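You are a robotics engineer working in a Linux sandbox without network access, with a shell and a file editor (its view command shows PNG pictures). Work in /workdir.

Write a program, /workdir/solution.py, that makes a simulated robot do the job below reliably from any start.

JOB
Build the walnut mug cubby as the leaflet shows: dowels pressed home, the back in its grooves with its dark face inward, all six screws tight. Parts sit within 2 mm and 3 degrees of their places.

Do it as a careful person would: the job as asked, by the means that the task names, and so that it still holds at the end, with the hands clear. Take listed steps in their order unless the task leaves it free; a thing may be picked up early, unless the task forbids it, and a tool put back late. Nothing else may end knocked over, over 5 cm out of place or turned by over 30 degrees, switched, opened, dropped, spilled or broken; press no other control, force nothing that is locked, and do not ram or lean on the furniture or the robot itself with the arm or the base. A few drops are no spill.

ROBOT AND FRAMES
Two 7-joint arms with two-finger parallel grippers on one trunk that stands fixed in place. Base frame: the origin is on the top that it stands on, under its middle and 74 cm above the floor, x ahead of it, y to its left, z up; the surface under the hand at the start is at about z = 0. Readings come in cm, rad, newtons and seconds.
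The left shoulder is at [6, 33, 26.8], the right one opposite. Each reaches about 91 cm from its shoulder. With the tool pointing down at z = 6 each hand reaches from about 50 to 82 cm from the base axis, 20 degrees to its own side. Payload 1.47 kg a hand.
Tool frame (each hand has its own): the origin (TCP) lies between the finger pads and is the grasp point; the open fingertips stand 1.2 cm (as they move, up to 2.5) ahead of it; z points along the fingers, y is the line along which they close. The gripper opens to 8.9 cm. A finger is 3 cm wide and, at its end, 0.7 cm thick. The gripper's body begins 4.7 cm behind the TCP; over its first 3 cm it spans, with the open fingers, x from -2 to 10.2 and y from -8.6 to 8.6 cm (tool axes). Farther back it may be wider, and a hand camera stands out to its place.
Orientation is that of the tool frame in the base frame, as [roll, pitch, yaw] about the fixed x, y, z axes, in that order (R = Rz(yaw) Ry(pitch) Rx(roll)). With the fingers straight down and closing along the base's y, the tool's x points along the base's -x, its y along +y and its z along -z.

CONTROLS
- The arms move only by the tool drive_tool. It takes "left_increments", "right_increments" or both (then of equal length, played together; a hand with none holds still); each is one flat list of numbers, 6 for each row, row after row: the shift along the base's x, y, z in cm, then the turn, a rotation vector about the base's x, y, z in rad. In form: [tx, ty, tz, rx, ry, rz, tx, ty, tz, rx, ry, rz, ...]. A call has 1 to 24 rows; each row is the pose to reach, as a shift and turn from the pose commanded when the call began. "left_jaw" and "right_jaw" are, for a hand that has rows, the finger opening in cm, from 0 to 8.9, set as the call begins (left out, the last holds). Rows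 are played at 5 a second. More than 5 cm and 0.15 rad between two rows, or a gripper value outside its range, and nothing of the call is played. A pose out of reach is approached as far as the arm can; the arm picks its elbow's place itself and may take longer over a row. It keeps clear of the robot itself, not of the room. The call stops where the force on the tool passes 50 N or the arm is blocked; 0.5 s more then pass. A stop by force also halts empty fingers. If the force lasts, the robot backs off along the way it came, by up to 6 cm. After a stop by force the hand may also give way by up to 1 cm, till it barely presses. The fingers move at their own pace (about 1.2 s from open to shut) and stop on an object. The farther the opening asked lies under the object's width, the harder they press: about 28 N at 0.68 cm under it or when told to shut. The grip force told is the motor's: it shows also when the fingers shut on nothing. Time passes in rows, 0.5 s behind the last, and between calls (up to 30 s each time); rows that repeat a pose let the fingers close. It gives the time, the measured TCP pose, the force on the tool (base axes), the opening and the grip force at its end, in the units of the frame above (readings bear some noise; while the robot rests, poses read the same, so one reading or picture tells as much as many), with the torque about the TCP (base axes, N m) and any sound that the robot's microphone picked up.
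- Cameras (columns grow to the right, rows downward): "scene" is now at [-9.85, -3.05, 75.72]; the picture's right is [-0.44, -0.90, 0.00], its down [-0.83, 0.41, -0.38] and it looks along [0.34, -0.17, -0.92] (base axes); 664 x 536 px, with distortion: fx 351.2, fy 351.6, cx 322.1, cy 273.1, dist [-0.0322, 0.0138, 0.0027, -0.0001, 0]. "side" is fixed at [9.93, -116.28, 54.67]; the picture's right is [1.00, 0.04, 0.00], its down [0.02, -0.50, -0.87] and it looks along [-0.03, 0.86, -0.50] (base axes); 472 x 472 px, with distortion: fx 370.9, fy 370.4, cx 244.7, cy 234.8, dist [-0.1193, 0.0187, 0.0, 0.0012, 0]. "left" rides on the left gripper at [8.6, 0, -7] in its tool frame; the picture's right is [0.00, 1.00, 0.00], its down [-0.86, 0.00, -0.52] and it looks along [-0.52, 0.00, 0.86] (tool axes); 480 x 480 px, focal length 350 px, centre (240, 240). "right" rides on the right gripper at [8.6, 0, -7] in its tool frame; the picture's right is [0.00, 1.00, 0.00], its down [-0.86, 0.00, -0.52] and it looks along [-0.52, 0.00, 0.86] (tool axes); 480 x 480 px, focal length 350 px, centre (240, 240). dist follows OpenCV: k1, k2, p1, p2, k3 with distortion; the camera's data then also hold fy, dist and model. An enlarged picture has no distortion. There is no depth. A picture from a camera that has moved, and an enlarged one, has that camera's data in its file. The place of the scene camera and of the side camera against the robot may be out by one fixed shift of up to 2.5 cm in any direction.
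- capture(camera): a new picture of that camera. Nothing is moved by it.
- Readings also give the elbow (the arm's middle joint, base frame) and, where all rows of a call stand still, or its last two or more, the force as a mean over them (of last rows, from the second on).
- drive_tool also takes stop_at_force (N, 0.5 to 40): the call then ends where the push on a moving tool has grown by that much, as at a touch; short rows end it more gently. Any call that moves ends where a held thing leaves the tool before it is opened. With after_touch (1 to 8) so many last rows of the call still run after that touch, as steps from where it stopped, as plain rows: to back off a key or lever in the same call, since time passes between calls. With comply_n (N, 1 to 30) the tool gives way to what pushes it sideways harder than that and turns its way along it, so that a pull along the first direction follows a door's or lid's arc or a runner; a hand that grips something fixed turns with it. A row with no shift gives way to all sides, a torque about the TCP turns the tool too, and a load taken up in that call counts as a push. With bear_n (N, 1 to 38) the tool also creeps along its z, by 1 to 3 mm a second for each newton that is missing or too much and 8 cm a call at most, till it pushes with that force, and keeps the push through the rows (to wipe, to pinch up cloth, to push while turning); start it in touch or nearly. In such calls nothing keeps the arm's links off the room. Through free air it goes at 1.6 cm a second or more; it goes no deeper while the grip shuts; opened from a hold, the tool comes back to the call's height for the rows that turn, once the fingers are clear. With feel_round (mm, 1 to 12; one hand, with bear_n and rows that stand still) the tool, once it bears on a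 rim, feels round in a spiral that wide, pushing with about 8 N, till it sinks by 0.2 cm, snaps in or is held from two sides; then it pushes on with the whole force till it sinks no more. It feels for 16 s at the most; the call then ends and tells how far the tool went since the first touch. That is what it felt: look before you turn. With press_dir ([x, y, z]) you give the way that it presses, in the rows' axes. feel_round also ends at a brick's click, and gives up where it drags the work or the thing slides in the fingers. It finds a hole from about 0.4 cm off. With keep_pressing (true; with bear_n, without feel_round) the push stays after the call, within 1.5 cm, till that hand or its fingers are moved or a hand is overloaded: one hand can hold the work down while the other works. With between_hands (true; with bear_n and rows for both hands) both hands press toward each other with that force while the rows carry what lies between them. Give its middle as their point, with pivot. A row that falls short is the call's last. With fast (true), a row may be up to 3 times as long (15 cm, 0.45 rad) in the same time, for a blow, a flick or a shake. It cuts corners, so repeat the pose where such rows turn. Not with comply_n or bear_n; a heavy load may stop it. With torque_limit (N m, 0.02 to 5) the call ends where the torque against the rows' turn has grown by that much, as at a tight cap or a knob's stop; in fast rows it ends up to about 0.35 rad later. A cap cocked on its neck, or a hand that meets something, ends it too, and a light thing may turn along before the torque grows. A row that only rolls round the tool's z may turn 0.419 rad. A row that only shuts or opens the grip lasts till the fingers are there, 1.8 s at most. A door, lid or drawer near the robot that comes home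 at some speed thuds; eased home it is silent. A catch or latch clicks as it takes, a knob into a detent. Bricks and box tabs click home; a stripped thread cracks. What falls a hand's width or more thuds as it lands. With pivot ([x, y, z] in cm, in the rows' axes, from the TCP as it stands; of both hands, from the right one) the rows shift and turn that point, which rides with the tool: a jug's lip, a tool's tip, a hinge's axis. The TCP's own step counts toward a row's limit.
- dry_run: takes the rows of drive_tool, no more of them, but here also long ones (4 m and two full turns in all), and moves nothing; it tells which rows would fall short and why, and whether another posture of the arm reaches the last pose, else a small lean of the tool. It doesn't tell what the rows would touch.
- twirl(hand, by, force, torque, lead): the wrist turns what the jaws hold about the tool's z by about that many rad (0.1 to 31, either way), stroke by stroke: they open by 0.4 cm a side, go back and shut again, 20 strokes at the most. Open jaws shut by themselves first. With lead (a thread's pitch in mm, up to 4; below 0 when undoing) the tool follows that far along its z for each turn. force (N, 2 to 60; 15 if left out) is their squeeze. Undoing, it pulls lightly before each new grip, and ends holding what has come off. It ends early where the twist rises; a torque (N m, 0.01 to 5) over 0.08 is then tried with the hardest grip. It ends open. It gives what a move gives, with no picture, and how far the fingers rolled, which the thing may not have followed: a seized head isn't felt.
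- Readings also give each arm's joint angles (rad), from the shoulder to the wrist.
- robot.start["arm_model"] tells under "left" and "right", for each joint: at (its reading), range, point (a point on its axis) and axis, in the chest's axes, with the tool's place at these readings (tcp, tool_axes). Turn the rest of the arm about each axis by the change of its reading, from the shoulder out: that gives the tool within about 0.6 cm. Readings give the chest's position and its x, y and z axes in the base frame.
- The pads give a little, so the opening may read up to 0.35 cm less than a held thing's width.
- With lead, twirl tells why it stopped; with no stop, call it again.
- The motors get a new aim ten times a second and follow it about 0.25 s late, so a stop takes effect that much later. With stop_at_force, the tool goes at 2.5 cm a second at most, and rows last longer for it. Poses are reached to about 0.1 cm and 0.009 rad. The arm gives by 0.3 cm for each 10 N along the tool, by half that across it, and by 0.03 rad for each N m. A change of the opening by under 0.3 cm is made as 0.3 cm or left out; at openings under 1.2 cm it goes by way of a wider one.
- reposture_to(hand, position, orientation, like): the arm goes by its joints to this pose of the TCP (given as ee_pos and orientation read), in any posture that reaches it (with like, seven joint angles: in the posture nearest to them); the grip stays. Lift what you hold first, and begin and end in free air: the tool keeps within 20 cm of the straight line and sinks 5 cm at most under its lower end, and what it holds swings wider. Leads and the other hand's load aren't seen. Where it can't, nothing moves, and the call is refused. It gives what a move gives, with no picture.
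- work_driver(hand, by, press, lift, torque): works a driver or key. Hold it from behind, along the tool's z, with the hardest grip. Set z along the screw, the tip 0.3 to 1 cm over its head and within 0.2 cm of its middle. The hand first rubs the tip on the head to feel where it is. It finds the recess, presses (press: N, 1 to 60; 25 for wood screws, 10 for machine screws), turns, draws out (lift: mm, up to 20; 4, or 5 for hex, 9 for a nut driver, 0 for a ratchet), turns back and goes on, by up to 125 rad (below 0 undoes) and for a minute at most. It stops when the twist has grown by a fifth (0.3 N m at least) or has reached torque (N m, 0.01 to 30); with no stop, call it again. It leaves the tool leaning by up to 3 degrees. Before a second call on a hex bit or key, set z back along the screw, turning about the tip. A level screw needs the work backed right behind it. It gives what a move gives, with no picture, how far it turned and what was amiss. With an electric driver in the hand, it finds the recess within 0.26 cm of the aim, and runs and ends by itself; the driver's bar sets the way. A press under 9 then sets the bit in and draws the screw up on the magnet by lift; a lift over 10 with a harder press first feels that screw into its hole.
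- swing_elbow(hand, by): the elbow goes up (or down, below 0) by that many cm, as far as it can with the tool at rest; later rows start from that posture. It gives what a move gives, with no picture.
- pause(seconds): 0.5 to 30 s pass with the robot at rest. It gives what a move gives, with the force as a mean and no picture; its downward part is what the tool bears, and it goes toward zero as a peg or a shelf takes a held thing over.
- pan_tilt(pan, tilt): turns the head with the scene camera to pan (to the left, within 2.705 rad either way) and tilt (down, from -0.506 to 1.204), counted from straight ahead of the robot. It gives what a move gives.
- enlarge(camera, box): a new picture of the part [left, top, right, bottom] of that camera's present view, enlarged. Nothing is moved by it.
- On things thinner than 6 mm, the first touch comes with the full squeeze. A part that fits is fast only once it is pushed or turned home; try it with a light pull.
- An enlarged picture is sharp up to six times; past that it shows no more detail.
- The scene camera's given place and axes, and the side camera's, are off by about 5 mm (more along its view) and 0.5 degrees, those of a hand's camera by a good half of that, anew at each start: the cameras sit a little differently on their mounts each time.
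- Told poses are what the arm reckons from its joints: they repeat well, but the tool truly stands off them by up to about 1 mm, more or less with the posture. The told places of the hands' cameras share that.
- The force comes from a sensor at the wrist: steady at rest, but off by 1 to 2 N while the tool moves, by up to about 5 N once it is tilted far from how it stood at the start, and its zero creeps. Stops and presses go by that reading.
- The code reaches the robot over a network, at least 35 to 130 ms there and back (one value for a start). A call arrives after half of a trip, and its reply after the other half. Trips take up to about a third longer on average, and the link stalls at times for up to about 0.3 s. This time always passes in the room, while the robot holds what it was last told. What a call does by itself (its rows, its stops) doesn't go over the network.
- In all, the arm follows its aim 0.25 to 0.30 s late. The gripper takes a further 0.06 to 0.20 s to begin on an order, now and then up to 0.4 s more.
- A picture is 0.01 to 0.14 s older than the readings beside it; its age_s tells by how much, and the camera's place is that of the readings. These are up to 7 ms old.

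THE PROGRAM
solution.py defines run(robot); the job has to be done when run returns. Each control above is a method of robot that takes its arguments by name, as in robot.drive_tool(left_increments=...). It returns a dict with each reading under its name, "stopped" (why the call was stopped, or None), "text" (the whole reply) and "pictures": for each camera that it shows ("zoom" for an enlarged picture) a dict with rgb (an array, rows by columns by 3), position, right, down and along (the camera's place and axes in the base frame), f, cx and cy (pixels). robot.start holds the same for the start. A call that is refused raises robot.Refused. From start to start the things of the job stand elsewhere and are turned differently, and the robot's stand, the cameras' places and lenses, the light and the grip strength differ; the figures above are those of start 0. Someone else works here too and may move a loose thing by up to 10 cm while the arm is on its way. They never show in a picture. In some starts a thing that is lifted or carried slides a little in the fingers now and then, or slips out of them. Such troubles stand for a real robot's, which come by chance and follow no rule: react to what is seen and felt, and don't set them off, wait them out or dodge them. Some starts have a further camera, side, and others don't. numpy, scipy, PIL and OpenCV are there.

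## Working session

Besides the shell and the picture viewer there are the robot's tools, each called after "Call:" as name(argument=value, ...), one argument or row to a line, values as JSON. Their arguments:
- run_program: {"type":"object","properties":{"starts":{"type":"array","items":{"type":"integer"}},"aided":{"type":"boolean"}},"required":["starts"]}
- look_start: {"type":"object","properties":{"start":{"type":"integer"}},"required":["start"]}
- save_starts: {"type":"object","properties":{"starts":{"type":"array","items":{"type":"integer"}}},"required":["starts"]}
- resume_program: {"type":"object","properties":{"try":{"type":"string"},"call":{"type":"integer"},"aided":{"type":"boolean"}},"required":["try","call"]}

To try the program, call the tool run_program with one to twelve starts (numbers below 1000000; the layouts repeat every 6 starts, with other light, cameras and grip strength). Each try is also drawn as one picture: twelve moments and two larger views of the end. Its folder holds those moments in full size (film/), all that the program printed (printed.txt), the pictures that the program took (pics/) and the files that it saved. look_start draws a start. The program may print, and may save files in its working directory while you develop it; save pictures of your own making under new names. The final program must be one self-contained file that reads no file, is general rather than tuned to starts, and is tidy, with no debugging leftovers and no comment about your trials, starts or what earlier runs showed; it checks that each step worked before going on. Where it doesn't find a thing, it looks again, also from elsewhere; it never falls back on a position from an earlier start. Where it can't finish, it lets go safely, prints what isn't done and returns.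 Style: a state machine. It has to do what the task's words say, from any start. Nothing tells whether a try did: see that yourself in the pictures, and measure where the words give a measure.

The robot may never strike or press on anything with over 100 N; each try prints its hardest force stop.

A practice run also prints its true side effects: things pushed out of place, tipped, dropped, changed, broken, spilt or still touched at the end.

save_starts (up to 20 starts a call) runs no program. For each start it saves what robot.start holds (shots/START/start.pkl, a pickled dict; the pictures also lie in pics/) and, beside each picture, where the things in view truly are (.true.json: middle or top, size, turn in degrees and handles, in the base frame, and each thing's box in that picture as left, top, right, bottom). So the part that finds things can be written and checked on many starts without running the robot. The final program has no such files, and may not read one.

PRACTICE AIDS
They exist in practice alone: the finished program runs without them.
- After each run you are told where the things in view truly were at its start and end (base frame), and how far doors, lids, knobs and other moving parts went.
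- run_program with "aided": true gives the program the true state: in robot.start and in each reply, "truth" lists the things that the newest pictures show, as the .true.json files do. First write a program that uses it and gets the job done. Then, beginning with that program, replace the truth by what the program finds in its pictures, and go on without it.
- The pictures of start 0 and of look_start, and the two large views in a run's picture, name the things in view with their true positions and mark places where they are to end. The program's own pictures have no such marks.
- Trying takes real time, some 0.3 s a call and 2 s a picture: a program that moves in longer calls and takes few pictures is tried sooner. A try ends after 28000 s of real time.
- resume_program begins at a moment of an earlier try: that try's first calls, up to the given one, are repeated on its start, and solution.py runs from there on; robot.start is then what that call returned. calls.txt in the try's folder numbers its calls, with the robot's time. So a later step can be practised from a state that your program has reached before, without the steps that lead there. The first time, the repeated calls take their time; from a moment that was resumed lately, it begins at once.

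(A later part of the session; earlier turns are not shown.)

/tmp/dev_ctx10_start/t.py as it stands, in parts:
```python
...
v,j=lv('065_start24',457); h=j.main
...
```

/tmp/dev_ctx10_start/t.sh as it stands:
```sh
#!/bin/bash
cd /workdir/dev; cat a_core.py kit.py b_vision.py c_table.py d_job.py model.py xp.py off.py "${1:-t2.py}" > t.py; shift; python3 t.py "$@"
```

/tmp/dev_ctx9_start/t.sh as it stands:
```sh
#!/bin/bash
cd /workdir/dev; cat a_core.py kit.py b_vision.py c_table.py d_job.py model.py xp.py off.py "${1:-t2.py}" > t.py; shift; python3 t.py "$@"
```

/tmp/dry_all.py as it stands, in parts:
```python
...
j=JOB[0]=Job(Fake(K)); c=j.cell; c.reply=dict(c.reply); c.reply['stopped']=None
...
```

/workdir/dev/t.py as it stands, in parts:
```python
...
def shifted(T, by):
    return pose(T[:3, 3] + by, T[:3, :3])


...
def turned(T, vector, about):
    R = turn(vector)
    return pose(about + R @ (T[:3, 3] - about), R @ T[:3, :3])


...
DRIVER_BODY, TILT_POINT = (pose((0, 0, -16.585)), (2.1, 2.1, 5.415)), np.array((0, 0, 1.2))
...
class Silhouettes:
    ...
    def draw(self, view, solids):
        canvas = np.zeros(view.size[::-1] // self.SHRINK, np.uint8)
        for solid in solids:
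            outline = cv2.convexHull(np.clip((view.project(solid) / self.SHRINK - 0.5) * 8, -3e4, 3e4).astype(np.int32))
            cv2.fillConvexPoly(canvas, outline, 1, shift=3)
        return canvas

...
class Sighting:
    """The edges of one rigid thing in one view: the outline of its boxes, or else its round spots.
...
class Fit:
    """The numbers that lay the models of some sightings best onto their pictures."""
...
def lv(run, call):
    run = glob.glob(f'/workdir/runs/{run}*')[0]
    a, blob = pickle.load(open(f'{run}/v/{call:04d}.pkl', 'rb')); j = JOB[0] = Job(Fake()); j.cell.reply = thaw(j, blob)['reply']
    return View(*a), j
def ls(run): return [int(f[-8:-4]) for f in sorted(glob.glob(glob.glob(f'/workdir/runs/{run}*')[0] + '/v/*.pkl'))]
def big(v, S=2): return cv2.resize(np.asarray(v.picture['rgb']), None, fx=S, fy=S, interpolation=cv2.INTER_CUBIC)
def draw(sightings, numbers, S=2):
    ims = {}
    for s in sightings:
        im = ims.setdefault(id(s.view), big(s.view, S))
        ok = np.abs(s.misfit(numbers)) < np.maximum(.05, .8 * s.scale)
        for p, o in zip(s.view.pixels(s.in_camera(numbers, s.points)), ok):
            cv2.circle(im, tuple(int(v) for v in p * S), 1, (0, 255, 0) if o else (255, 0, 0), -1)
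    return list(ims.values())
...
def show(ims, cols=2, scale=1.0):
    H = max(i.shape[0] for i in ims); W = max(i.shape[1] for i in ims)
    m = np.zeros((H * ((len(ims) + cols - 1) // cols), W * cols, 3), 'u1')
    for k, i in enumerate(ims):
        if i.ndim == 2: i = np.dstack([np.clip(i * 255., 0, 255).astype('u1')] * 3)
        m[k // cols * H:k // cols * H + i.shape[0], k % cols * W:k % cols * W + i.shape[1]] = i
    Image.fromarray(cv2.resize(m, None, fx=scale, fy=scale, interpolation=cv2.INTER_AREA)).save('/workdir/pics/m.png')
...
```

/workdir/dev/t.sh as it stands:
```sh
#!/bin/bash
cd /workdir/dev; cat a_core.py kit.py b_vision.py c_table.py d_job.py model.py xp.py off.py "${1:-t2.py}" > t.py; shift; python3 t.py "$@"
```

Call:
run_program(
  starts=[39,40,41,42,43,44,45,46,47,48,49,50],
)

```text
start 39: the program ran to its end; ended at 2153 s after 1102 calls; force stops 1, the hardest at 50 N; side effects: none; picture: runs/067_start39/film.png
truly, at the start (base frame, cm): cubby bottom middle [21.6, 31.3, 0.8], turned -94.0 degrees; cubby side middle [27.6, 71.5, 8.3], turned 9.0 degrees; cubby side middle [29.3, 60.6, 8.3], turned 9.0 degrees; cubby divider middle [28.5, 66.0, 7.7], turned 9.0 degrees; cubby back middle [30.2, 55.4, 10.5], turned 9.0 degrees; cubby top middle [26.7, 77.4, 8.3], turned 9.0 degrees; wooden dowel middle [13.7, -7.3, 3.0], turned -67.0 degrees; cross screwdriver middle [31.0, -5.9, 10.1], turned -90.0 degrees; electric cross screwdriver middle [30.9, -14.3, 15.9], turned -90.0 degrees; way bar (green end pushed in: it drives in; red: o middle [30.4, -14.3, 10.8], slid to 0.5 (shut -0.5, open 0.5); leaflet middle [48.5, 24.2, 13.3], turned -81.0 degrees; tool block middle [31.0, -10.0, 3.5], turned -90.0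 degrees; board holder middle [28.4, 66.5, 2.0], turned -81.0 degrees; screw stand middle [12.1, 0.2, 1.6], turned -67.0 degrees
truly, at the end (base frame, cm): cubby bottom middle [26.6, 23.6, 0.8], turned -87.0 degrees; cubby side middle [25.7, 39.8, 10.8], turned -78.0 degrees; cubby side middle [27.5, 7.4, 10.8], turned -158.0 degrees; cubby divider middle [25.9, 23.6, 10.8], turned -106.0 degrees; cubby back middle [33.1, 23.9, 10.7], turned -87.0 degrees; cubby top middle [26.6, 23.6, 20.7], turned -87.0 degrees
truly, parts that move: way bar (green end pushed in: it drives in; red: o slides from -5 (shut) to 5 (open) mm: 5 at the start, 5 to 5 on the way, 5 at the end; electric cross screwdriver shaft turns from 0 (shut) to 360 (open) degrees: 0 at the start, -24652.8 to 0 on the way, -24652.8 at the end
The cubby is built.

start 40: the program ran to its end; ended at 2173 s after 1116 calls; force stops 0; side effects: none; picture: runs/067_start40/film.png
truly, at the start (base frame, cm): cubby bottom middle [23.8, 29.5, 0.8], turned -89.0 degrees; cubby side middle [21.8, 70.6, 8.3], turned 8.0 degrees; cubby side middle [23.3, 59.7, 8.3], turned 8.0 degrees; cubby divider middle [22.5, 65.1, 7.7], turned 8.0 degrees; cubby back middle [24.0, 54.4, 10.5], turned 8.0 degrees; cubby top middle [21.0, 76.5, 8.3], turned 8.0 degrees; wooden dowel middle [11.6, 1.7, 3.0], turned -104.0 degrees; wooden dowel middle [10.8, -1.3, 3.0], turned -104.0 degrees; wood screw middle [10.1, -4.2, 2.3], turned -104.0 degrees; wood screw middle [9.4, -7.1, 2.3], turned -104.0 degrees; wooden dowel middle [8.6, -10.0, 3.0], turned -104.0 degrees; wooden dowel middle [7.8, -12.9, 3.0], turned -104.0 degrees; wood screw middle [14.5, 0.9, 2.3], turned -104.0 degrees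; wood screw middle [13.8, -2.0, 2.3], turned -104.0 degrees; wooden dowel middle [13.0, -4.9, 3.0], turned -104.0 degrees; wooden dowel middle [12.2, -7.8, 3.0], turned -104.0 degrees
truly, at the end (base frame, cm): cubby bottom middle [28.3, 24.8, 0.8], turned -88.0 degrees; cubby side middle [27.7, 41.0, 10.8], turned 102.0 degrees; cubby side middle [29.0, 8.6, 10.8], turned -97.0 degrees; cubby divider middle [27.7, 24.8, 10.8], turned -137.0 degrees; cubby back middle [34.9, 25.1, 10.7], turned -88.0 degrees; cubby top middle [28.4, 24.8, 20.7], turned -88.0 degrees; wooden dowel middle [22.9, 40.8, 2.0], turned -62.0 degrees; wooden dowel middle [31.2, 41.1, 2.0], turned -83.0 degrees; wood screw middle [31.2, 41.1, 19.7], turned -50.0 degrees; wood screw middle [22.9, 40.8, 19.7], turned 96.0 degrees; wooden dowel middle [23.6, 24.6, 2.0], turned -34.0 degrees; wooden dowel middle [31.8, 24.9, 2.0], turned -111.0 degrees; wood screw middle [32.5, 8.7, 19.7], turned -72.0 degrees; wood screw middle [24.2, 8.4, 19.7], turned -72.0 degrees; wooden dowel middle [24.2, 8.4, 2.0], turned -30.0 degrees; wooden dowel middle [32.5, 8.7, 2.0], turned -51.0 degrees
fetch_screw: the driver isn't seen in the hand
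fetch_screw: the driver isn't seen in the hand
fetch_screw: the driver isn't seen in the hand
fetch_screw: the driver isn't seen in the hand
fetch_screw: the driver isn't seen in the hand
fetch_screw: the driver isn't seen in the hand
fetch_screw: the driver isn't seen in the hand
Not done: 0 dowels, 1 screws, parts []

start 41: the program ran to its end; ended at 2087 s after 1040 calls; force stops 0; side effects: none; picture: runs/067_start41/film.png
truly, at the start (base frame, cm): cubby bottom middle [21.4, 25.7, 0.8], turned -96.0 degrees; cubby side middle [24.2, 73.5, 8.3], turned 17.0 degrees; cubby side middle [27.3, 63.0, 8.3], turned 17.0 degrees; cubby divider middle [25.8, 68.2, 7.7], turned 17.0 degrees; cubby back middle [28.9, 57.9, 10.5], turned 17.0 degrees; cubby top middle [22.5, 79.3, 8.3], turned 17.0 degrees; wooden dowel middle [13.3, -14.8, 3.0], turned -82.0 degrees; wooden dowel middle [13.8, -17.8, 3.0], turned -82.0 degrees; cross screwdriver middle [31.0, -5.9, 10.1], turned -90.0 degrees; electric cross screwdriver middle [30.9, -14.3, 15.9], turned -90.0 degrees; way bar (green end pushed in: it drives in; red: o middle [30.4, -14.3, 10.8], slid to 0.5 (shut -0.5, open 0.5); leaflet middle [54.7, 22.4, 13.3], turned -106.0 degrees; tool block middle [31.0, -10.0, 3.5], turned -90.0 degrees; board holder middle [25.6, 68.7, 2.0], turned -73.0 degrees
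truly, at the end (base frame, cm): cubby bottom middle [27.6, 24.0, 0.8], turned -84.0 degrees; cubby side middle [25.8, 40.1, 10.8], turned 98.0 degrees; cubby side middle [29.4, 7.9, 10.8], turned -86.0 degrees; cubby divider middle [27.0, 23.9, 10.8], turned -78.0 degrees; cubby back middle [34.1, 24.7, 10.7], turned -84.0 degrees; cubby top middle [27.6, 24.0, 20.7], turned -84.0 degrees; wooden dowel middle [22.8, 23.5, 2.0], turned -19.0 degrees; wooden dowel middle [31.1, 24.4, 2.0], turned 71.0 degrees
truly, parts that move: way bar (green end pushed in: it drives in; red: o slides from -5 (shut) to 5 (open) mm: 5 at the start, 5 to 5 on the way, 5 at the end; electric cross screwdriver shaft turns from 0 (shut) to 360 (open) degrees: -0 at the start, -25859.3 to -0 on the way, -25859.3 at the end
The cubby is built.

start 42: the program ran to its end; ended at 2286 s after 1109 calls; force stops 1, the hardest at 50 N; side effects: none; picture: runs/067_start42/film.png
truly, at the start (base frame, cm): cubby bottom middle [20.5, -34.8, 0.8], turned -89.0 degrees; cubby side middle [26.2, 17.7, 8.3], turned 8.0 degrees; cubby side middle [27.8, 6.8, 8.3], turned 8.0 degrees; cubby divider middle [27.0, 12.3, 7.7], turned 8.0 degrees; cubby back middle [28.6, 1.6, 10.5], turned 8.0 degrees; cubby top middle [25.4, 23.6, 8.3], turned 8.0 degrees; wooden dowel middle [8.0, -61.6, 3.0], turned -119.0 degrees; wooden dowel middle [0.6, -74.7, 3.0], turned -119.0 degrees; wood screw middle [10.6, -63.1, 2.3], turned -119.0 degrees; wood screw middle [9.2, -65.7, 2.3], turned -119.0 degrees; wooden dowel middle [7.7, -68.3, 3.0], turned -119.0 degrees; electric cross screwdriver middle [30.9, -74.3, 15.9], turned -90.0 degrees; cross screwdriver middle [31.0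, -65.9, 10.1], turned -90.0 degrees; way bar (green end pushed in: it drives in; red: o middle [30.4, -74.3, 10.8], slid to 0.5 (shut -0.5, open 0.5); electric cross screwdriver shaft middle [31.0, -74.3, 5.5], turned to -0.0 degrees (shut 0.0, open 360.0); tool block middle [31.0, -70.0, 3.5], turned -90.0 degrees
truly, at the end (base frame, cm): cubby bottom middle [26.4, -25.9, 0.8], turned -97.0 degrees; cubby side middle [28.2, -9.8, 10.8], turned 86.0 degrees; cubby side middle [24.5, -42.0, 10.8], turned -100.0 degrees; cubby divider middle [25.7, -25.8, 10.8], turned 92.0 degrees; cubby back middle [32.9, -26.7, 10.7], turned -97.0 degrees; cubby top middle [26.4, -25.9, 20.7], turned -97.0 degrees; wood screw middle [21.6, -25.4, 19.7], turned 64.0 degrees; wood screw middle [19.7, -41.5, 19.7], turned -79.0 degrees; wood screw middle [28.0, -42.4, 19.7], turned -39.0 degrees; wood screw middle [29.8, -26.3, 19.7], turned 48.0 degrees; cross screwdriver middle [31.0, -65.9, 10.1], turned -90.0 degrees; leaflet middle [50.6, -36.3, 13.3], turned -83.0 degrees
truly, parts that move: way bar (green end pushed in: it drives in; red: o slides from -5 (shut) to 5 (open) mm: 5 at the start, 5 to 5 on the way, 5 at the end; electric cross screwdriver shaft turns from 0 (shut) to 360 (open) degrees: -0 at the start, -25259 to 1.3 on the way, -25259 at the end
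The cubby is built.

start 43: the program ran to its end; ended at 2201 s after 1092 calls; force stops 0; side effects: none; picture: runs/067_start43/film.png
truly, at the start (base frame, cm): cubby bottom middle [22.3, 27.4, 0.8], turned -90.0 degrees; cubby side middle [26.8, 73.3, 8.3], turned 5.0 degrees; cubby side middle [27.8, 62.3, 8.3], turned 5.0 degrees; cubby divider middle [27.3, 67.8, 7.7], turned 5.0 degrees; cubby back middle [28.3, 57.1, 10.5], turned 5.0 degrees; cubby top middle [26.2, 79.2, 8.3], turned 5.0 degrees; wooden dowel middle [8.1, -9.9, 3.0], turned -95.0 degrees; wooden dowel middle [7.8, -12.9, 3.0], turned -95.0 degrees; wooden dowel middle [11.6, -4.2, 3.0], turned -95.0 degrees; wooden dowel middle [11.3, -7.2, 3.0], turned -95.0 degrees; cross screwdriver middle [31.0, -5.9, 10.1], turned -90.0 degrees; electric cross screwdriver middle [30.9, -14.3, 15.9], turned -90.0 degrees; way bar (green end pushed in: it drives in; red: o middle [30.4, -14.3, 10.8], slid to 0.5 (shut -0.5, open 0.5); board holder middle [27.3, 68.3, 2.0], turned -85.0 degrees; leaflet middle [58.1, 22.5, 13.3], turned -99.0 degrees; electric cross screwdriver shaft middle [31.0, -14.3, 5.5], turned to -0.0 degrees (shut 0.0, open 360.0)
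truly, at the end (base frame, cm): cubby bottom middle [28.0, 23.9, 0.8], turned -87.0 degrees; cubby side middle [27.2, 40.1, 10.8], turned 127.0 degrees; cubby side middle [28.7, 7.7, 10.8], turned -116.0 degrees; cubby divider middle [27.3, 23.9, 10.8], turned -105.0 degrees; cubby back middle [34.5, 24.2, 10.7], turned -87.0 degrees; cubby top middle [28.0, 23.9, 20.7], turned -87.0 degrees; wooden dowel middle [23.2, 23.7, 2.0], turned -27.0 degrees; wooden dowel middle [31.5, 24.1, 2.0], turned -117.0 degrees; wooden dowel middle [23.9, 7.5, 2.0], turned -30.0 degrees; wooden dowel middle [32.2, 7.9, 2.0], turned -59.0 degrees
truly, parts that move: way bar (green end pushed in: it drives in; red: o slides from -5 (shut) to 5 (open) mm: 5 at the start, 5 to 5 on the way, 5 at the end; electric cross screwdriver shaft turns from 0 (shut) to 360 (open) degrees: -0 at the start, -25801.9 to -0 on the way, -25801.7 at the end
The cubby is built.

start 44: the program ran to its end; ended at 2191 s after 1128 calls; force stops 0; side effects: none; picture: runs/067_start44/film.png
truly, at the start (base frame, cm): cubby bottom middle [24.1, 23.8, 0.8], turned -78.0 degrees; cubby side middle [19.7, 73.4, 8.3], turned 7.0 degrees; cubby side middle [21.0, 62.5, 8.3], turned 7.0 degrees; cubby divider middle [20.3, 67.9, 7.7], turned 7.0 degrees; cubby back middle [21.6, 57.3, 10.5], turned 7.0 degrees; cubby top middle [19.0, 79.4, 8.3], turned 7.0 degrees; wooden dowel middle [4.7, -10.1, 3.0], turned -53.0 degrees; wooden dowel middle [6.5, -12.5, 3.0], turned -53.0 degrees; wood screw middle [8.3, -14.9, 2.3], turned -53.0 degrees; wood screw middle [10.1, -17.3, 2.3], turned -53.0 degrees; wooden dowel middle [11.9, -19.7, 3.0], turned -53.0 degrees; wooden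 dowel middle [13.7, -22.1, 3.0], turned -53.0 degrees; wooden dowel middle [10.7, -13.1, 3.0], turned -53.0 degrees; wooden dowel middle [12.5, -15.5, 3.0], turned -53.0 degrees; wood screw middle [14.3, -17.9, 2.3], turned -53.0 degrees; wood screw middle [16.1, -20.3, 2.3], turned -53.0 degrees
truly, at the end (base frame, cm): cubby bottom middle [28.5, 24.4, 0.8], turned -84.0 degrees; cubby side middle [26.7, 40.5, 10.8], turned -78.0 degrees; cubby side middle [30.3, 8.3, 10.8], turned -105.0 degrees; cubby divider middle [27.8, 24.3, 10.8], turned -121.0 degrees; cubby back middle [35.0, 25.1, 10.7], turned -84.0 degrees; cubby top middle [28.5, 24.3, 20.7], turned -84.0 degrees; wooden dowel middle [21.9, 39.9, 2.0], turned 6.0 degrees; wooden dowel middle [30.1, 40.8, 2.0], turned 40.0 degrees; wood screw middle [21.9, 39.9, 19.7], turned 61.0 degrees; wood screw middle [33.8, 8.6, 19.7], turned -28.0 degrees; wooden dowel middle [23.7, 23.8, 2.0], turned -118.0 degrees; wooden dowel middle [32.0, 24.7, 2.0], turned -117.0 degrees; wooden dowel middle [25.5, 7.7, 2.0], turned -55.0 degrees; wooden dowel middle [33.8, 8.7, 2.0], turned -55.0 degrees; wood screw middle [23.7, 23.8, 19.7], turned 125.0 degrees; wood screw middle [32.0, 24.8, 19.7], turned 130.0 degrees
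drive_screw: the screw doesn't find its hole
The cubby is built.

start 45: the program ran to its end; ended at 2385 s after 1147 calls; force stops 0; side effects: none; picture: runs/067_start45/film.png
truly, at the start (base frame, cm): cubby bottom middle [21.6, 31.3, 0.8], turned -94.0 degrees; cubby side middle [27.6, 71.5, 8.3], turned 9.0 degrees; cubby side middle [29.3, 60.6, 8.3], turned 9.0 degrees; cubby divider middle [28.5, 66.0, 7.7], turned 9.0 degrees; cubby back middle [30.2, 55.4, 10.5], turned 9.0 degrees; cubby top middle [26.7, 77.4, 8.3], turned 9.0 degrees; cross screwdriver middle [31.0, -5.9, 10.1], turned -90.0 degrees; electric cross screwdriver middle [30.9, -14.3, 15.9], turned -90.0 degrees; leaflet middle [48.5, 24.2, 13.3], turned -81.0 degrees; board holder middle [28.4, 66.5, 2.0], turned -81.0 degrees; way bar (green end pushed in: it drives in; red: o middle [30.4, -14.3, 10.8], slid to 0.5 (shut -0.5, open 0.5); tool block middle [31.0, -10.0, 3.5], turned -90.0 degrees
truly, at the end (base frame, cm): cubby bottom middle [26.3, 25.8, 0.8], turned -87.0 degrees; cubby side middle [25.4, 41.9, 10.8], turned 96.0 degrees; cubby side middle [27.2, 9.6, 10.8], turned -90.0 degrees; cubby divider middle [25.6, 25.7, 10.8], turned -115.0 degrees; cubby back middle [32.8, 26.1, 10.7], turned -87.0 degrees; cubby top middle [26.3, 25.8, 20.7], turned -87.0 degrees
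truly, parts that move: way bar (green end pushed in: it drives in; red: o slides from -5 (shut) to 5 (open) mm: 5 at the start, 5 to 5 on the way, 5 at the end; electric cross screwdriver shaft turns from 0 (shut) to 360 (open) degrees: 0.4 at the start, -26719.7 to 0.4 on the way, -26719.7 at the end
A screw is missing from the bit.
drive_screw: the screw doesn't find its hole
The cubby is built.

start 46: the program ran to its end; ended at 2046 s after 1043 calls; force stops 1, the hardest at 50 N; side effects: none; picture: runs/067_start46/film.png
truly, at the start (base frame, cm): cubby bottom middle [23.8, 29.5, 0.8], turned -89.0 degrees; cubby side middle [21.8, 70.6, 8.3], turned 8.0 degrees; cubby side middle [23.3, 59.7, 8.3], turned 8.0 degrees; cubby divider middle [22.5, 65.1, 7.7], turned 8.0 degrees; cubby back middle [24.0, 54.4, 10.5], turned 8.0 degrees; cubby top middle [21.0, 76.5, 8.3], turned 8.0 degrees; wooden dowel middle [11.6, 1.7, 3.0], turned -104.0 degrees; wooden dowel middle [10.8, -1.3, 3.0], turned -104.0 degrees; wooden dowel middle [8.6, -10.0, 3.0], turned -104.0 degrees; wooden dowel middle [7.8, -12.9, 3.0], turned -104.0 degrees; wooden dowel middle [13.0, -4.9, 3.0], turned -104.0 degrees; wooden dowel middle [12.2, -7.8, 3.0], turned -104.0 degrees; cross screwdriver middle [31.0, -5.9, 10.1], turned -90.0 degrees; electric cross screwdriver middle [30.9, -14.3, 15.9], turned -90.0 degrees; way bar (green end pushed in: it drives in; red: o middle [30.4, -14.3, 10.8], slid to 0.5 (shut -0.5, open 0.5); tool block middle [31.0, -10.0, 3.5], turned -90.0 degrees
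truly, at the end (base frame, cm): cubby bottom middle [28.3, 24.2, 0.8], turned -89.0 degrees; cubby side middle [28.1, 40.4, 10.8], turned 96.0 degrees; cubby side middle [28.6, 8.0, 10.8], turned -99.0 degrees; cubby divider middle [27.7, 24.2, 10.8], turned 139.0 degrees; cubby back middle [34.8, 24.3, 10.7], turned -89.0 degrees; cubby top middle [28.3, 24.2, 20.7], turned -89.0 degrees; wooden dowel middle [23.3, 40.3, 2.0], turned -58.0 degrees; wooden dowel middle [31.6, 40.4, 2.0], turned -85.0 degrees; wooden dowel middle [23.5, 24.1, 2.0], turned -25.0 degrees; wooden dowel middle [31.8, 24.2, 2.0], turned -121.0 degrees; wooden dowel middle [23.8, 7.9, 2.0], turned -28.0 degrees; wooden dowel middle [32.1, 8.0, 2.0], turned -58.0 degrees
truly, parts that move: way bar (green end pushed in: it drives in; red: o slides from -5 (shut) to 5 (open) mm: 5 at the start, 5 to 5 on the way, 5 at the end; electric cross screwdriver shaft turns from 0 (shut) to 360 (open) degrees: -0 at the start, -22952 to 0.1 on the way, -22952 at the end
fetch_screw: the driver isn't seen in the hand
fetch_screw: the driver isn't seen in the hand
The cubby is built.

start 47: the program ran to its end; ended at 2210 s after 1049 calls; force stops 1, the hardest at 50 N; side effects: none; picture: runs/067_start47/film.png
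truly, at the start (base frame, cm): cubby bottom middle [21.4, 25.7, 0.8], turned -96.0 degrees; cubby side middle [24.2, 73.5, 8.3], turned 17.0 degrees; cubby side middle [27.3, 63.0, 8.3], turned 17.0 degrees; cubby divider middle [25.8, 68.2, 7.7], turned 17.0 degrees; cubby back middle [28.9, 57.9, 10.5], turned 17.0 degrees; cubby top middle [22.5, 79.3, 8.3], turned 17.0 degrees; wooden dowel middle [13.3, -14.8, 3.0], turned -82.0 degrees; wooden dowel middle [13.8, -17.8, 3.0], turned -82.0 degrees; cross screwdriver middle [31.0, -5.9, 10.1], turned -90.0 degrees; electric cross screwdriver middle [30.9, -14.3, 15.9], turned -90.0 degrees; way bar (green end pushed in: it drives in; red: o middle [30.4, -14.3, 10.8], slid to 0.5 (shut -0.5, open 0.5); leaflet middle [54.7, 22.4, 13.3], turned -106.0 degrees; tool block middle [31.0, -10.0, 3.5], turned -90.0 degrees; screw stand middle [14.2, -10.1, 1.6], turned -82.0 degrees; board holder middle [25.6, 68.7, 2.0], turned -73.0 degrees
truly, at the end (base frame, cm): cubby bottom middle [27.4, 24.7, 0.8], turned -84.0 degrees; cubby side middle [25.7, 40.8, 10.8], turned -77.0 degrees; cubby side middle [29.0, 8.6, 10.8], turned 136.0 degrees; cubby divider middle [26.7, 24.6, 10.8], turned 161.0 degrees; cubby back middle [33.9, 25.3, 10.7], turned -84.0 degrees; cubby top middle [27.3, 24.7, 20.7], turned -84.0 degrees
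truly, parts that move: way bar (green end pushed in: it drives in; red: o slides from -5 (shut) to 5 (open) mm: 5 at the start, 5 to 5 on the way, 5 at the end; electric cross screwdriver shaft turns from 0 (shut) to 360 (open) degrees: -0 at the start, -26529 to -0 on the way, -26529 at the end
The cubby is built.

start 48: the program ran to its end; ended at 2424 s after 1206 calls; force stops 0; side effects: none; picture: runs/067_start48/film.png
truly, at the start (base frame, cm): cubby bottom middle [20.5, -34.8, 0.8], turned -89.0 degrees; cubby side middle [26.2, 17.7, 8.3], turned 8.0 degrees; cubby side middle [27.8, 6.8, 8.3], turned 8.0 degrees; cubby divider middle [27.0, 12.3, 7.7], turned 8.0 degrees; cubby back middle [28.6, 1.6, 10.5], turned 8.0 degrees; cubby top middle [25.4, 23.6, 8.3], turned 8.0 degrees; wooden dowel middle [8.0, -61.6, 3.0], turned -119.0 degrees; wooden dowel middle [6.5, -64.2, 3.0], turned -119.0 degrees; wood screw middle [5.1, -66.9, 2.3], turned -119.0 degrees; wood screw middle [3.6, -69.5, 2.3], turned -119.0 degrees; wooden dowel middle [2.1, -72.1, 3.0], turned -119.0 degrees; wooden dowel middle [0.6, -74.7, 3.0], turned -119.0 degrees; wood screw middle [10.6, -63.1, 2.3], turned -119.0 degrees; wood screw middle [9.2, -65.7, 2.3], turned -119.0 degrees; wooden dowel middle [7.7, -68.3, 3.0], turned -119.0 degrees; wooden dowel middle [6.2, -70.9, 3.0], turned -119.0 degrees
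truly, at the end (base frame, cm): cubby bottom middle [26.4, -23.5, 0.8], turned -92.0 degrees; cubby side middle [26.9, -7.3, 10.8], turned 90.0 degrees; cubby side middle [25.8, -39.7, 10.8], turned -97.0 degrees; cubby divider middle [25.7, -23.5, 10.8], turned 145.0 degrees; cubby back middle [33.0, -23.6, 10.7], turned -92.0 degrees; cubby top middle [26.4, -23.4, 20.7], turned -92.0 degrees; wooden dowel middle [22.2, -7.1, 2.0], turned -3.0 degrees; wooden dowel middle [30.4, -7.4, 2.0], turned 41.0 degrees; wood screw middle [30.4, -7.4, 19.7], turned -37.0 degrees; wood screw middle [22.1, -7.1, 19.7], turned -112.0 degrees; wooden dowel middle [21.6, -23.3, 2.0], turned 29.0 degrees; wooden dowel middle [29.9, -23.6, 2.0], turned 25.0 degrees; wood screw middle [21.0, -39.5, 19.7], turned -47.0 degrees; wood screw middle [29.3, -39.8, 19.7], turned -51.0 degrees; wooden dowel middle [21.0, -39.5, 2.0], turned -33.0 degrees; wooden dowel middle [29.3, -39.8, 2.0], turned -32.0 degrees
drive_screw: the screw doesn't find its hole
drive_screw: the screw doesn't find its hole
drive_screw: the screw doesn't find its hole
The cubby is built.

start 49: the program ran to its end; ended at 2273 s after 1090 calls; force stops 0; side effects: none; picture: runs/067_start49/film.png
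truly, at the start (base frame, cm): cubby bottom middle [22.3, 27.4, 0.8], turned -90.0 degrees; cubby side middle [26.8, 73.3, 8.3], turned 5.0 degrees; cubby side middle [27.8, 62.3, 8.3], turned 5.0 degrees; cubby divider middle [27.3, 67.8, 7.7], turned 5.0 degrees; cubby back middle [28.3, 57.1, 10.5], turned 5.0 degrees; cubby top middle [26.2, 79.2, 8.3], turned 5.0 degrees; cross screwdriver middle [31.0, -5.9, 10.1], turned -90.0 degrees; electric cross screwdriver middle [30.9, -14.3, 15.9], turned -90.0 degrees; way bar (green end pushed in: it drives in; red: o middle [30.4, -14.3, 10.8], slid to 0.5 (shut -0.5, open 0.5); tool block middle [31.0, -10.0, 3.5], turned -90.0 degrees; electric cross screwdriver shaft middle [31.0, -14.3, 5.5], turned to -0.0 degrees (shut 0.0, open 360.0); board holder middle [27.3, 68.3, 2.0], turned -85.0 degrees; leaflet middle [58.1, 22.5, 13.3], turned -99.0 degrees; screw stand middle [9.9, -5.6, 1.6], turned -95.0 degrees
truly, at the end (base frame, cm): cubby bottom middle [27.6, 24.2, 0.8], turned -88.0 degrees; cubby side middle [27.0, 40.4, 10.8], turned 95.0 degrees; cubby side middle [28.2, 8.0, 10.8], turned -89.0 degrees; cubby divider middle [27.0, 24.2, 10.8], turned -120.0 degrees; cubby back middle [34.2, 24.5, 10.7], turned -88.0 degrees; cubby top middle [27.7, 24.2, 20.7], turned -88.0 degrees
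truly, parts that move: way bar (green end pushed in: it drives in; red: o slides from -5 (shut) to 5 (open) mm: 5 at the start, 5 to 5 on the way, 5 at the end; electric cross screwdriver shaft turns from 0 (shut) to 360 (open) degrees: -0 at the start, -25996.6 to -0 on the way, -25996.5 at the end
The cubby is built.

start 50: the program ran to its end; ended at 2184 s after 1142 calls; force stops 0; side effects: none; picture: runs/067_start50/film.png
truly, at the start (base frame, cm): cubby bottom middle [24.1, 23.8, 0.8], turned -78.0 degrees; cubby side middle [19.7, 73.4, 8.3], turned 7.0 degrees; cubby side middle [21.0, 62.5, 8.3], turned 7.0 degrees; cubby divider middle [20.3, 67.9, 7.7], turned 7.0 degrees; cubby back middle [21.6, 57.3, 10.5], turned 7.0 degrees; cubby top middle [19.0, 79.4, 8.3], turned 7.0 degrees; wooden dowel middle [4.7, -10.1, 3.0], turned -53.0 degrees; wooden dowel middle [6.5, -12.5, 3.0], turned -53.0 degrees; wood screw middle [8.3, -14.9, 2.3], turned -53.0 degrees; wood screw middle [10.1, -17.3, 2.3], turned -53.0 degrees; wooden dowel middle [11.9, -19.7, 3.0], turned -53.0 degrees; wooden dowel middle [13.7, -22.1, 3.0], turned -53.0 degrees; wood screw middle [9.0, -10.7, 2.3], turned -53.0 degrees; wooden dowel middle [10.7, -13.1, 3.0], turned -53.0 degrees; wooden dowel middle [12.5, -15.5, 3.0], turned -53.0 degrees; wood screw middle [14.3, -17.9, 2.3], turned -53.0 degrees
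truly, at the end (base frame, cm): cubby bottom middle [28.3, 24.0, 0.8], turned -83.0 degrees; cubby side middle [26.3, 40.0, 10.8], turned 100.0 degrees; cubby side middle [30.3, 7.9, 10.8], turned -86.0 degrees; cubby divider middle [27.7, 23.9, 10.8], turned -146.0 degrees; cubby back middle [34.8, 24.7, 10.7], turned -83.0 degrees; cubby top middle [28.3, 24.0, 20.7], turned -83.0 degrees; wooden dowel middle [21.6, 39.5, 2.0], turned 38.0 degrees; wooden dowel middle [29.8, 40.5, 2.0], turned 36.0 degrees; wood screw middle [33.7, 8.3, 19.7], turned -92.0 degrees; wood screw middle [25.5, 7.3, 19.7], turned 14.0 degrees; wooden dowel middle [23.5, 23.4, 2.0], turned -108.0 degrees; wooden dowel middle [31.8, 24.4, 2.0], turned -111.0 degrees; wood screw middle [21.5, 39.5, 19.7], turned -134.0 degrees; wooden dowel middle [25.5, 7.3, 2.0], turned -51.0 degrees; wooden dowel middle [33.7, 8.3, 2.0], turned -55.0 degrees; wood screw middle [23.5, 23.4, 19.7], turned 46.0 degrees
return_driver: the driver doesn't go into its hole
return_driver: the driver doesn't go into its hole
The cubby is built.
```

```bash
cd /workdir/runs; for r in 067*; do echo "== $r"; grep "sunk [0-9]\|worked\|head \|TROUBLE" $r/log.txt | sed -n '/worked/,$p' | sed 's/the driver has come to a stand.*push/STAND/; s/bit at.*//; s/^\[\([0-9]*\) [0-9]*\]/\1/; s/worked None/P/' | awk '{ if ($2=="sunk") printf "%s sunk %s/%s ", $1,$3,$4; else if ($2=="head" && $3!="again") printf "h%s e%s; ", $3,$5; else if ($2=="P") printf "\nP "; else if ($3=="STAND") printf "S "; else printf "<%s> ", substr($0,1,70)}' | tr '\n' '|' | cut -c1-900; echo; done
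```

```text
== 067_start39
|P 848 sunk 1.3/1.34 S h0.3 e-0.0491; |P 900 sunk 2.3/1.88 S h0 e0.0509; |P 949 sunk 0.8/0.83 S h0 e0.0537; |P 988 sunk 1.3/1.28 S h0 e0.0529; |P 1027 sunk 2.3/1.86 S h0 e0.0101; |P 1066 sunk 0.8/0.84 S h0 e-0.098; 

== 067_start40
|P 823 sunk 1.3/1.3 S h0 e-0.15; |P 866 sunk 2.3/1.9 S h0 e-0.0994; |P 907 sunk 0.8/0.73 S h0.3 e-0.0977; <923 TROUBLE fetch_screw the driver isn't seen in the hand None> <930 TROUBLE fetch_screw the driver isn't seen in the hand None> |P 960 sunk 1.3/1.27 <961 worked the bit climbs out: the screw is home, or wants a harder pu> h0 e-0.164; |P 1001 sunk 2.3/1.85 S h0 e0.0832; <1058 TROUBLE fetch_screw the driver isn't seen in the hand None> <1065 TROUBLE fetch_screw the driver isn't seen in the hand None> <1072 TROUBLE fetch_screw the driver isn't seen in the hand None> <1079 TROUBLE fetch_screw the driver isn't seen in the hand None> |P <1095 TROUBLE fetch_screw the driver isn't seen in the hand None> 

== 067_start41
|P 797 sunk 1.3/1.33 S h0.3 e-0.0218; |P 839 sunk 2.3/1.88 S h0 e0.0682; |P 884 sunk 0.8/0.749 S h0 e-0.0607; |P 925 sunk 1.3/1.34 S h0 e-0.0483; |P 964 sunk 2.3/1.93 S h0 e-0.135; |P 1003 sunk 0.8/0.81 S h0 e-0.207; 

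== 067_start42
|P 860 sunk 1.3/1.35 S h0 e0.0207; |P 905 sunk 2.3/1.84 S h0 e0.0116; |P 945 sunk 0.8/0.697 S h0.3 e-0.0566; |P 983 sunk 1.3/1.21 S h0 e0.0212; |P 1029 sunk 2.3/1.95 S h0 e-0.0436; |P 1072 sunk 0.8/0.762 S h0 e-0.119; 

== 067_start43
|P 820 sunk 1.3/1.38 S h0.3 e-0.109; <850 worked the bit has found no recess > |P 890 sunk 2.3/1.92 S h0 e0.03; |P 938 sunk 0.8/0.759 S h0 e-0.0567; |P 977 sunk 1.3/1.28 S h0 e-0.0553; |P 1018 sunk 2.3/1.94 S h0.3 e0.0104; |P 1057 sunk 0.8/0.79 S h0 e-0.084; 

== 067_start44
|P 874 sunk 1.3/1.25 S h0 e0.0482; |P 918 sunk 2.3/0.169 <919 TROUBLE drive_screw the screw doesn't find its hole None> 930 sunk 2.3/1.83 S h0 e-0.101; |P 971 sunk 0.8/0.748 S h0 e0.0875; |P 1009 sunk 1.3/1.36 S h0 e0.187; |P 1048 sunk 2.3/1.73 S h0 e0.0719; |P 1087 sunk 0.8/0.836 S h0 e0.258; 

== 067_start45
|P 842 sunk 1.3/1.3 S h0 e-0.0204; |P 886 sunk 2.3/1.88 S h0 e0.0323; |P 929 sunk 0.8/0.799 S h0 e0.0703; |P <977 worked the bit has found no recess > |P 1015 sunk 1.3/0.189 <1016 TROUBLE drive_screw the screw doesn't find its hole None> 1027 sunk 1.3/1.37 S h0 e0.0305; |P 1069 sunk 2.3/1.86 S h0 e0.0513; |P 1112 sunk 0.8/0.77 S h0 e-0.0589; 

== 067_start46
|P 790 sunk 1.3/1.26 S h0 e-0.0968; |P 834 sunk 2.3/1.93 S h0 e-0.0665; <850 TROUBLE fetch_screw the driver isn't seen in the hand None> |P 882 sunk 0.8/0.787 <883 worked the bit climbs out: the screw is home, or wants a harder pu> h0 e-0.113; |P <907 TROUBLE fetch_screw the driver isn't seen in the hand None> 928 sunk 1.3/1.31 S h0 e0.0355; |P 967 sunk 2.3/1.88 S h0 e-0.00886; |P 1006 sunk 0.8/0.714 S h0 e-0.0181; 

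== 067_start47
|P 800 sunk 1.3/1.28 S h0 e0.0499; |P 851 sunk 2.3/1.87 S h0 e-0.0378; |P 891 sunk 0.8/0.748 S h0 e-0.00224; |P 936 sunk 1.3/1.27 S h0 e0.0852; |P 975 sunk 2.3/1.8 S h0 e0.0155; <995 worked the bit has found no recess > 1014 sunk 0.8/0.799 S h0 e0.0402; 

== 067_start48
|P 844 sunk 1.3/0.25 <845 TROUBLE drive_screw the screw doesn't find its hole None> 856 sunk 1.3/1.27 S h0.3 e-0.148; |P 902 sunk 2.3/0.248 <903 TROUBLE drive_screw the screw doesn't find its hole None> 915 sunk 2.3/0.239 <916 TROUBLE drive_screw the screw doesn't find its hole None> 928 sunk 2.3/1.92 <929 worked the bit climbs out: the screw is home, or wants a harder pu> h0 e-0.0674; |P 969 sunk 0.8/0.798 S h0.3 e-0.0796; |P 1007 sunk 1.3/1.28 S h0.3 e-0.0618; <1027 worked nothing hangs on the bit > |P 1107 sunk 2.3/1.87 S h0 e-0.105; |P 1149 sunk 0.8/0.78 <1150 worked it turns freely and follows no thread > h1.5 e0.0617; <1166 head again 1.8> <1170 worked the twist has grown > h0.3 e-0.145; 

== 067_start49
|P 836 sunk 1.3/1.29 S h0.3 e0.0522; |P 888 sunk 2.3/1.86 S h0 e-0.021; |P 931 sunk 0.8/0.729 S h0 e-0.118; |P 970 sunk 1.3/1.33 S h0 e-0.00475; |P 1016 sunk 2.3/1.89 S h0 e-0.046; <1036 worked the bit has found no recess > 1055 sunk 0.8/0.82 S h0 e0.0511; 

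== 067_start50
|P 860 sunk 1.3/1.23 S h0.3 e-0.185; |P 902 sunk 2.3/1.88 <903 worked the bit climbs out: the screw is home, or wants a harder pu> h0 e0.0744; |P 945 sunk 0.8/0.796 S h0 e-0.0582; |P 986 sunk 1.3/1.22 S h0 e0.0705; |P 1025 sunk 2.3/1.89 S h0 e0.0616; |P 1067 sunk 0.8/0.67 S h0 e0.117; <1094 TROUBLE return_driver the driver doesn't go into its hole None> <1115 TROUBLE return_driver the driver doesn't go into its hole None> 
```

```bash
cd /workdir/runs; grep "passed its limit" 067*/log.txt | sed 's/(the readings.*measured one//' | cut -c1-150; echo; sed -n '/^\[91[0-9] /,/^\[923 /p' 067_start40/log.txt | grep "mark\|body\|bit at" | cut -c1-110 | sed -n '1,22p'; echo; sed -n '/^\[8[89][0-9] /,/^\[929 /p' 067_start48/log.txt | grep "hanging\|bit at\|sunk\|STOP\|track" | cut -c1-150
```

```text
067_start39/log.txt:[508 847] STOP drive_tool stopped in row 1 (left hand): the force on the tool passed its limit at 50 N  [-0.1  0.4  0.4] [-0.2  0.
067_start39/log.txt:[508 848]    press [ 0.2 -0.4  0.2] height -0.163 stopped in row 1 (left hand): the force on the tool passed its limit at 50 N 
067_start39/log.txt:[508 848] pressed -0.163 [ 0.2 -0.4  0.2] stopped in row 1 (left hand): the force on the tool passed its limit at 50 N 
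067_start42/log.txt:[452 821] STOP drive_tool stopped in row 5 (right hand): the force on the tool passed its limit at 50 N  [ 1.1  0.7 -0.5] [-1.1  0
067_start42/log.txt:[452 822]    press [-0.6  0.1  1. ] height -0.12 stopped in row 5 (right hand): the force on the tool passed its limit at 50 N 
067_start42/log.txt:[452 822] pressed -0.12 [-0.6  0.1  1. ] stopped in row 5 (right hand): the force on the tool passed its limit at 50 N 
067_start46/log.txt:[168 248] STOP drive_tool stopped in row 1 (left hand): the force on the tool passed its limit at 50 N  [ 0.  -0.6  3.4] [-0.1 -0.
067_start46/log.txt:[168 250]    press [ 0.4 -0.1  3.7] height -0.211 stopped in row 1 (left hand): the force on the tool passed its limit at 50 N 
067_start46/log.txt:[168 250] pressed -0.211 [ 0.4 -0.1  3.7] stopped in row 1 (left hand): the force on the tool passed its limit at 50 N 
067_start47/log.txt:[488 838] STOP drive_tool stopped in row 1 (left hand): the force on the tool passed its limit at 50 N  [-1.5  0.7  2.6] [ 0.  -0.
067_start47/log.txt:[488 839]    press [-0.6  0.3  2.7] height -0.158 stopped in row 1 (left hand): the force on the tool passed its limit at 50 N 
067_start47/log.txt:[488 839] pressed -0.158 [-0.6  0.3  2.7] stopped in row 1 (left hand): the force on the tool passed its limit at 50 N 

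[913 1739] mark 1.33e-15 0.862
[913 1739] body 0 0 [ 0.     0.    -0.     0.    -0.005] 1 35
[913 1739] mark -0.01 0.863
[913 1739] body 0 0 [ 0.  0. -0.  0.  0.] 1 34
[913 1739] mark 1.33e-15 0.863
[913 1739] body 0 0 [ 0.  0. -0.  0.  0.] 1 34
[915 1742] bit at (-0.23 0.09 20.09 | -0.28 -1.00 -0.00) [-0.029 -0.074  0.05 ] False
[923 1750] mark 0.61 0.828

[881 1656] worked None bit at [  5.037 -67.287   5.761] yaw -2.44 [-1.478 -0.466 -0.106  2.412 -0.051  1.183  0.88 ]
[888 1662] hanging [0.089 0.046 0.   ] 0.602 0.758 0.348
[888 1662] bit at (-0.33 0.08 19.37 | -0.18 -1.05 0.00) [0.165 0.02  0.09 ] True
[894 1674] track cubby [-0.029  0.066 -0.056] share 0.769 [0.788 0.604] doubt [0.017 0.019 0.001]
[900 1679] hanging [-0.081 -0.024  0.   ] 0.782 0.762 0.186
[900 1679] bit at (-0.24 0.09 19.39 | -0.21 -0.78 0.00) [ 0.084 -0.004  0.09 ] True
[902 1683] sunk 2.3 0.248 [ 0.5 -0.3 -1.8]
[906 1688] track cubby [ 0.043 -0.029 -0.03 ] share 0.752 [0.793 0.438] doubt [0.02  0.021 0.001]
[912 1692] hanging [-0.003  0.003  0.   ] 0.798 0.753 0.193
[912 1692] bit at (-0.24 0.08 19.39 | -0.19 -0.79 0.00) [ 0.081 -0.     0.09 ] True
[915 1697] sunk 2.3 0.239 [ 0.4 -0.1 -2.1]
[920 1702] track cubby [-0.049 -0.009  0.011] share 0.75 [0.768 0.521] doubt [0.018 0.02  0.001]
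[926 1707] hanging [-0.005  0.003  0.   ] 0.779 0.763 0.186
[926 1707] bit at (-0.24 0.08 19.39 | -0.19 -0.78 0.00) [0.076 0.003 0.09 ] True
[928 1714] sunk 2.3 1.92 [ 0.9  0.5 -2.8]
[929 1714] STOP work_driver the bit climbs out: the screw is home, or wants a harder push [ 0.7 -0.3 -0.4] [ 0.5  0.1 -3.5]
```

```bash
cd /workdir/dev; cat > t2.py <<'EOF'
def log(*a): pass
ims=[]
for run,c in (('067_start40',923),('067_start40',1095),('067_start46',850)):
    cs=ls(run); w,_=lv(run,cs[cs.index(c)-1]); v,j=lv(run,c)
    start=j.driver
    body = Sighting(v, lambda n: v.tool @ turned(shifted(start, n[:3]), (*n[3:5], 0), TILT_POINT), [DRIVER_BODY], image=v.unyellow, rounding=0.7)
    fit = Fit([body], (.001,.001,.001,.015,.03), 0.6); print(fit.numbers.round(3),fit.support,body.expected,len(body.points))
    ims+=[big(w,1),draw([body],fit.solution,1)[0]]
show([ims[k] for k in (0,2,4,1,3,5)],3)
EOF
./t.sh t2.py
```

```text
[ 0.     0.     0.    -0.     0.006] 0.7714285714285715 35 35
[-0.    -0.     0.     0.001 -0.004] 1.0 30 30
[ 0.     0.    -0.    -0.002  0.008] 0.9117647058823529 34 34
```

View /workdir/pics/m.png

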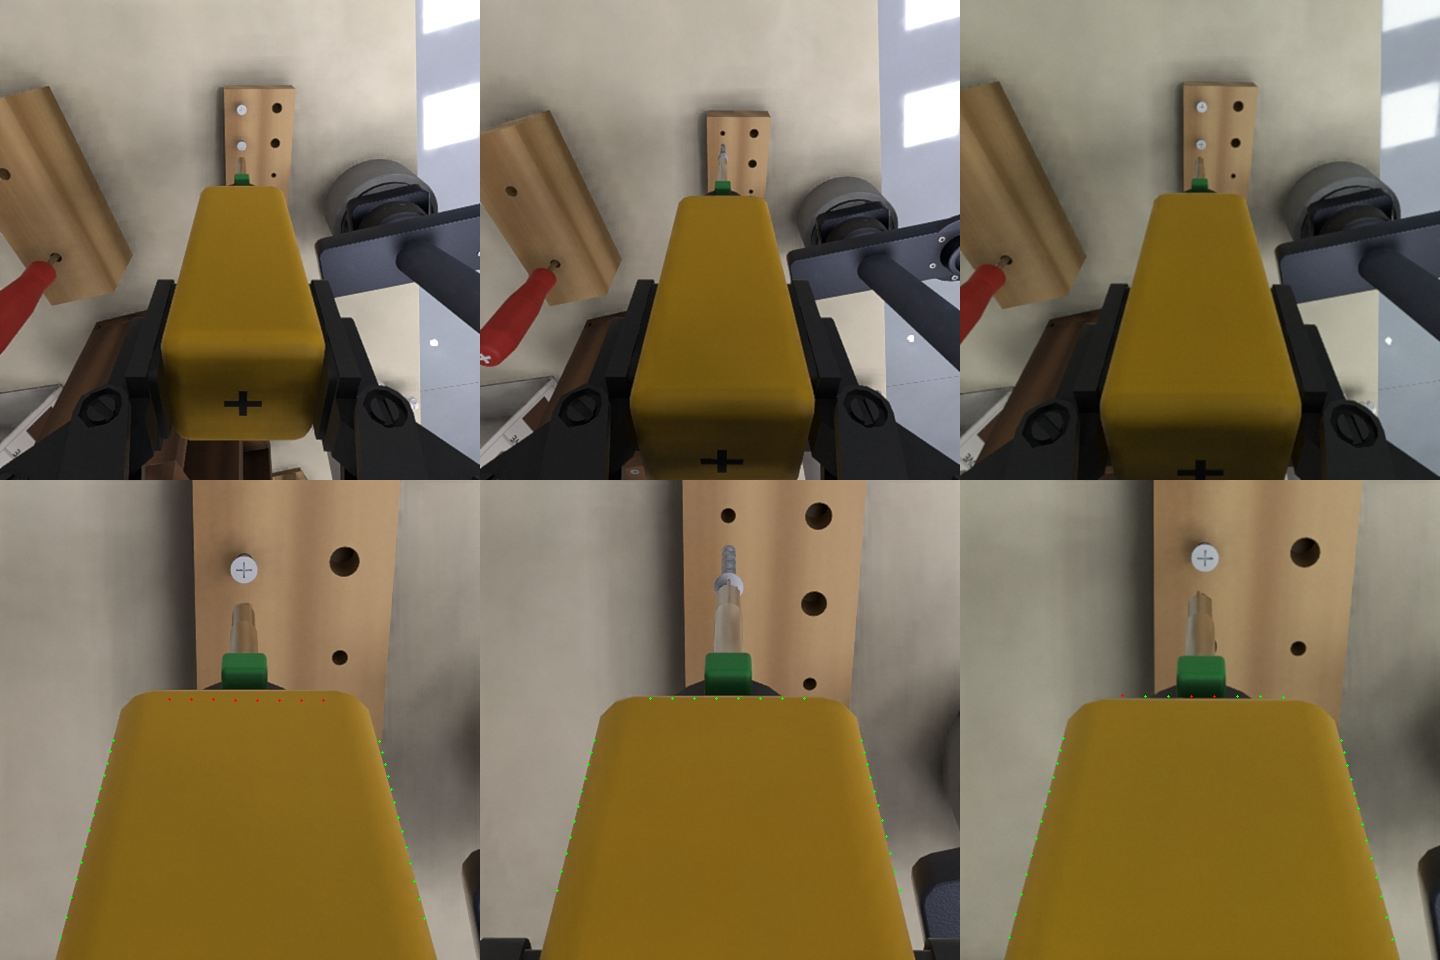

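```bash
cd /workdir/runs; for c in 923 1095; do grep "^\[$c " 067_start40/log.txt | grep "mark\|body" | cut -c1-110 | sed -n '1,6p;11,12p;17,18p;23,24p'; done; grep "^\[850 " 067_start46/log.txt | grep "mark\|body" | cut -c1-110 | sed -n '1,6p'; for r in 067*; do grep -h "body" $r/log.txt | awk '{print $(NF-1)}' | sort -n | awk -v r=$r '{a[NR]=$1} END {print r, a[1], a[int(NR*.1)], a[int(NR*.5)], NR}'; done
```

```text
[923 1750] mark 0.61 0.828
[923 1750] body 0 0 [ 0.     0.    -0.     0.     0.006] 0.789 38
[923 1750] mark 0.01 0.829
[923 1750] body 0 0 [-0.     0.    -0.    -0.     0.002] 0.789 38
[923 1750] mark 1.33e-15 0.826
[923 1750] body 0 0 [-0.     0.    -0.    -0.     0.001] 0.789 38
[923 1750] mark -0.02 0.784
[923 1750] body 0 0.08 [-0.    -0.    -0.     0.004 -0.015] 0.632 38
[923 1750] mark 0.01 0.857
[923 1750] body 0 -0.08 [ 0.     0.     0.    -0.002  0.007] 0.395 38
[923 1750] mark 1.33e-15 0.84
[923 1750] body -1 0 [ 0.     0.    -0.    -0.     0.001] 0.789 38
[1095 2132] mark 1.33e-15 0.811
[1095 2132] body 0 0 [-0.    -0.     0.     0.001 -0.004] 1 30
[1095 2132] mark 1.33e-15 0.805
[1095 2132] body 0 0 [-0.    -0.     0.     0.002 -0.006] 0.733 30
[1095 2132] mark -0.02 0.791
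[1095 2132] body 0 0 [-0.    -0.     0.     0.001 -0.004] 0.733 30
[1095 2132] mark -0.01 0.816
[1095 2132] body 0 0.08 [-0.    -0.     0.     0.001 -0.003] 0.375 32
[1095 2132] mark 0.02 0.694
[1095 2132] body 0 -0.08 [ 0.     0.     0.    -0.002  0.008] 0.5 30
[1095 2132] mark -0.02 0.787
[1095 2132] body -1 0 [-0.    -0.     0.     0.001 -0.005] 0.733 30
[850 1577] mark 1.33e-15 0.757
[850 1577] body 0 0 [ 0.     0.    -0.    -0.002  0.008] 0.912 34
[850 1577] mark 0.01 0.765
[850 1577] body 0 0 [ 0.     0.    -0.    -0.001  0.005] 0.765 34
[850 1577] mark 0.01 0.749
[850 1577] body 0 0 [-0.     0.    -0.    -0.001  0.002] 0.765 34
067_start39 1 1 1 81
067_start40 0.375 0.378 0.733 294
067_start41 1 1 1 81
067_start42 0.367 0.394 1 129
067_start43 1 1 1 87
067_start44 1 1 1 84
067_start45 1 1 1 99
067_start46 0.357 0.375 0.882 168
067_start47 0.375 0.9 1 90
067_start48 0.375 1 1 120
067_start49 1 1 1 81
067_start50 1 1 1 93
```

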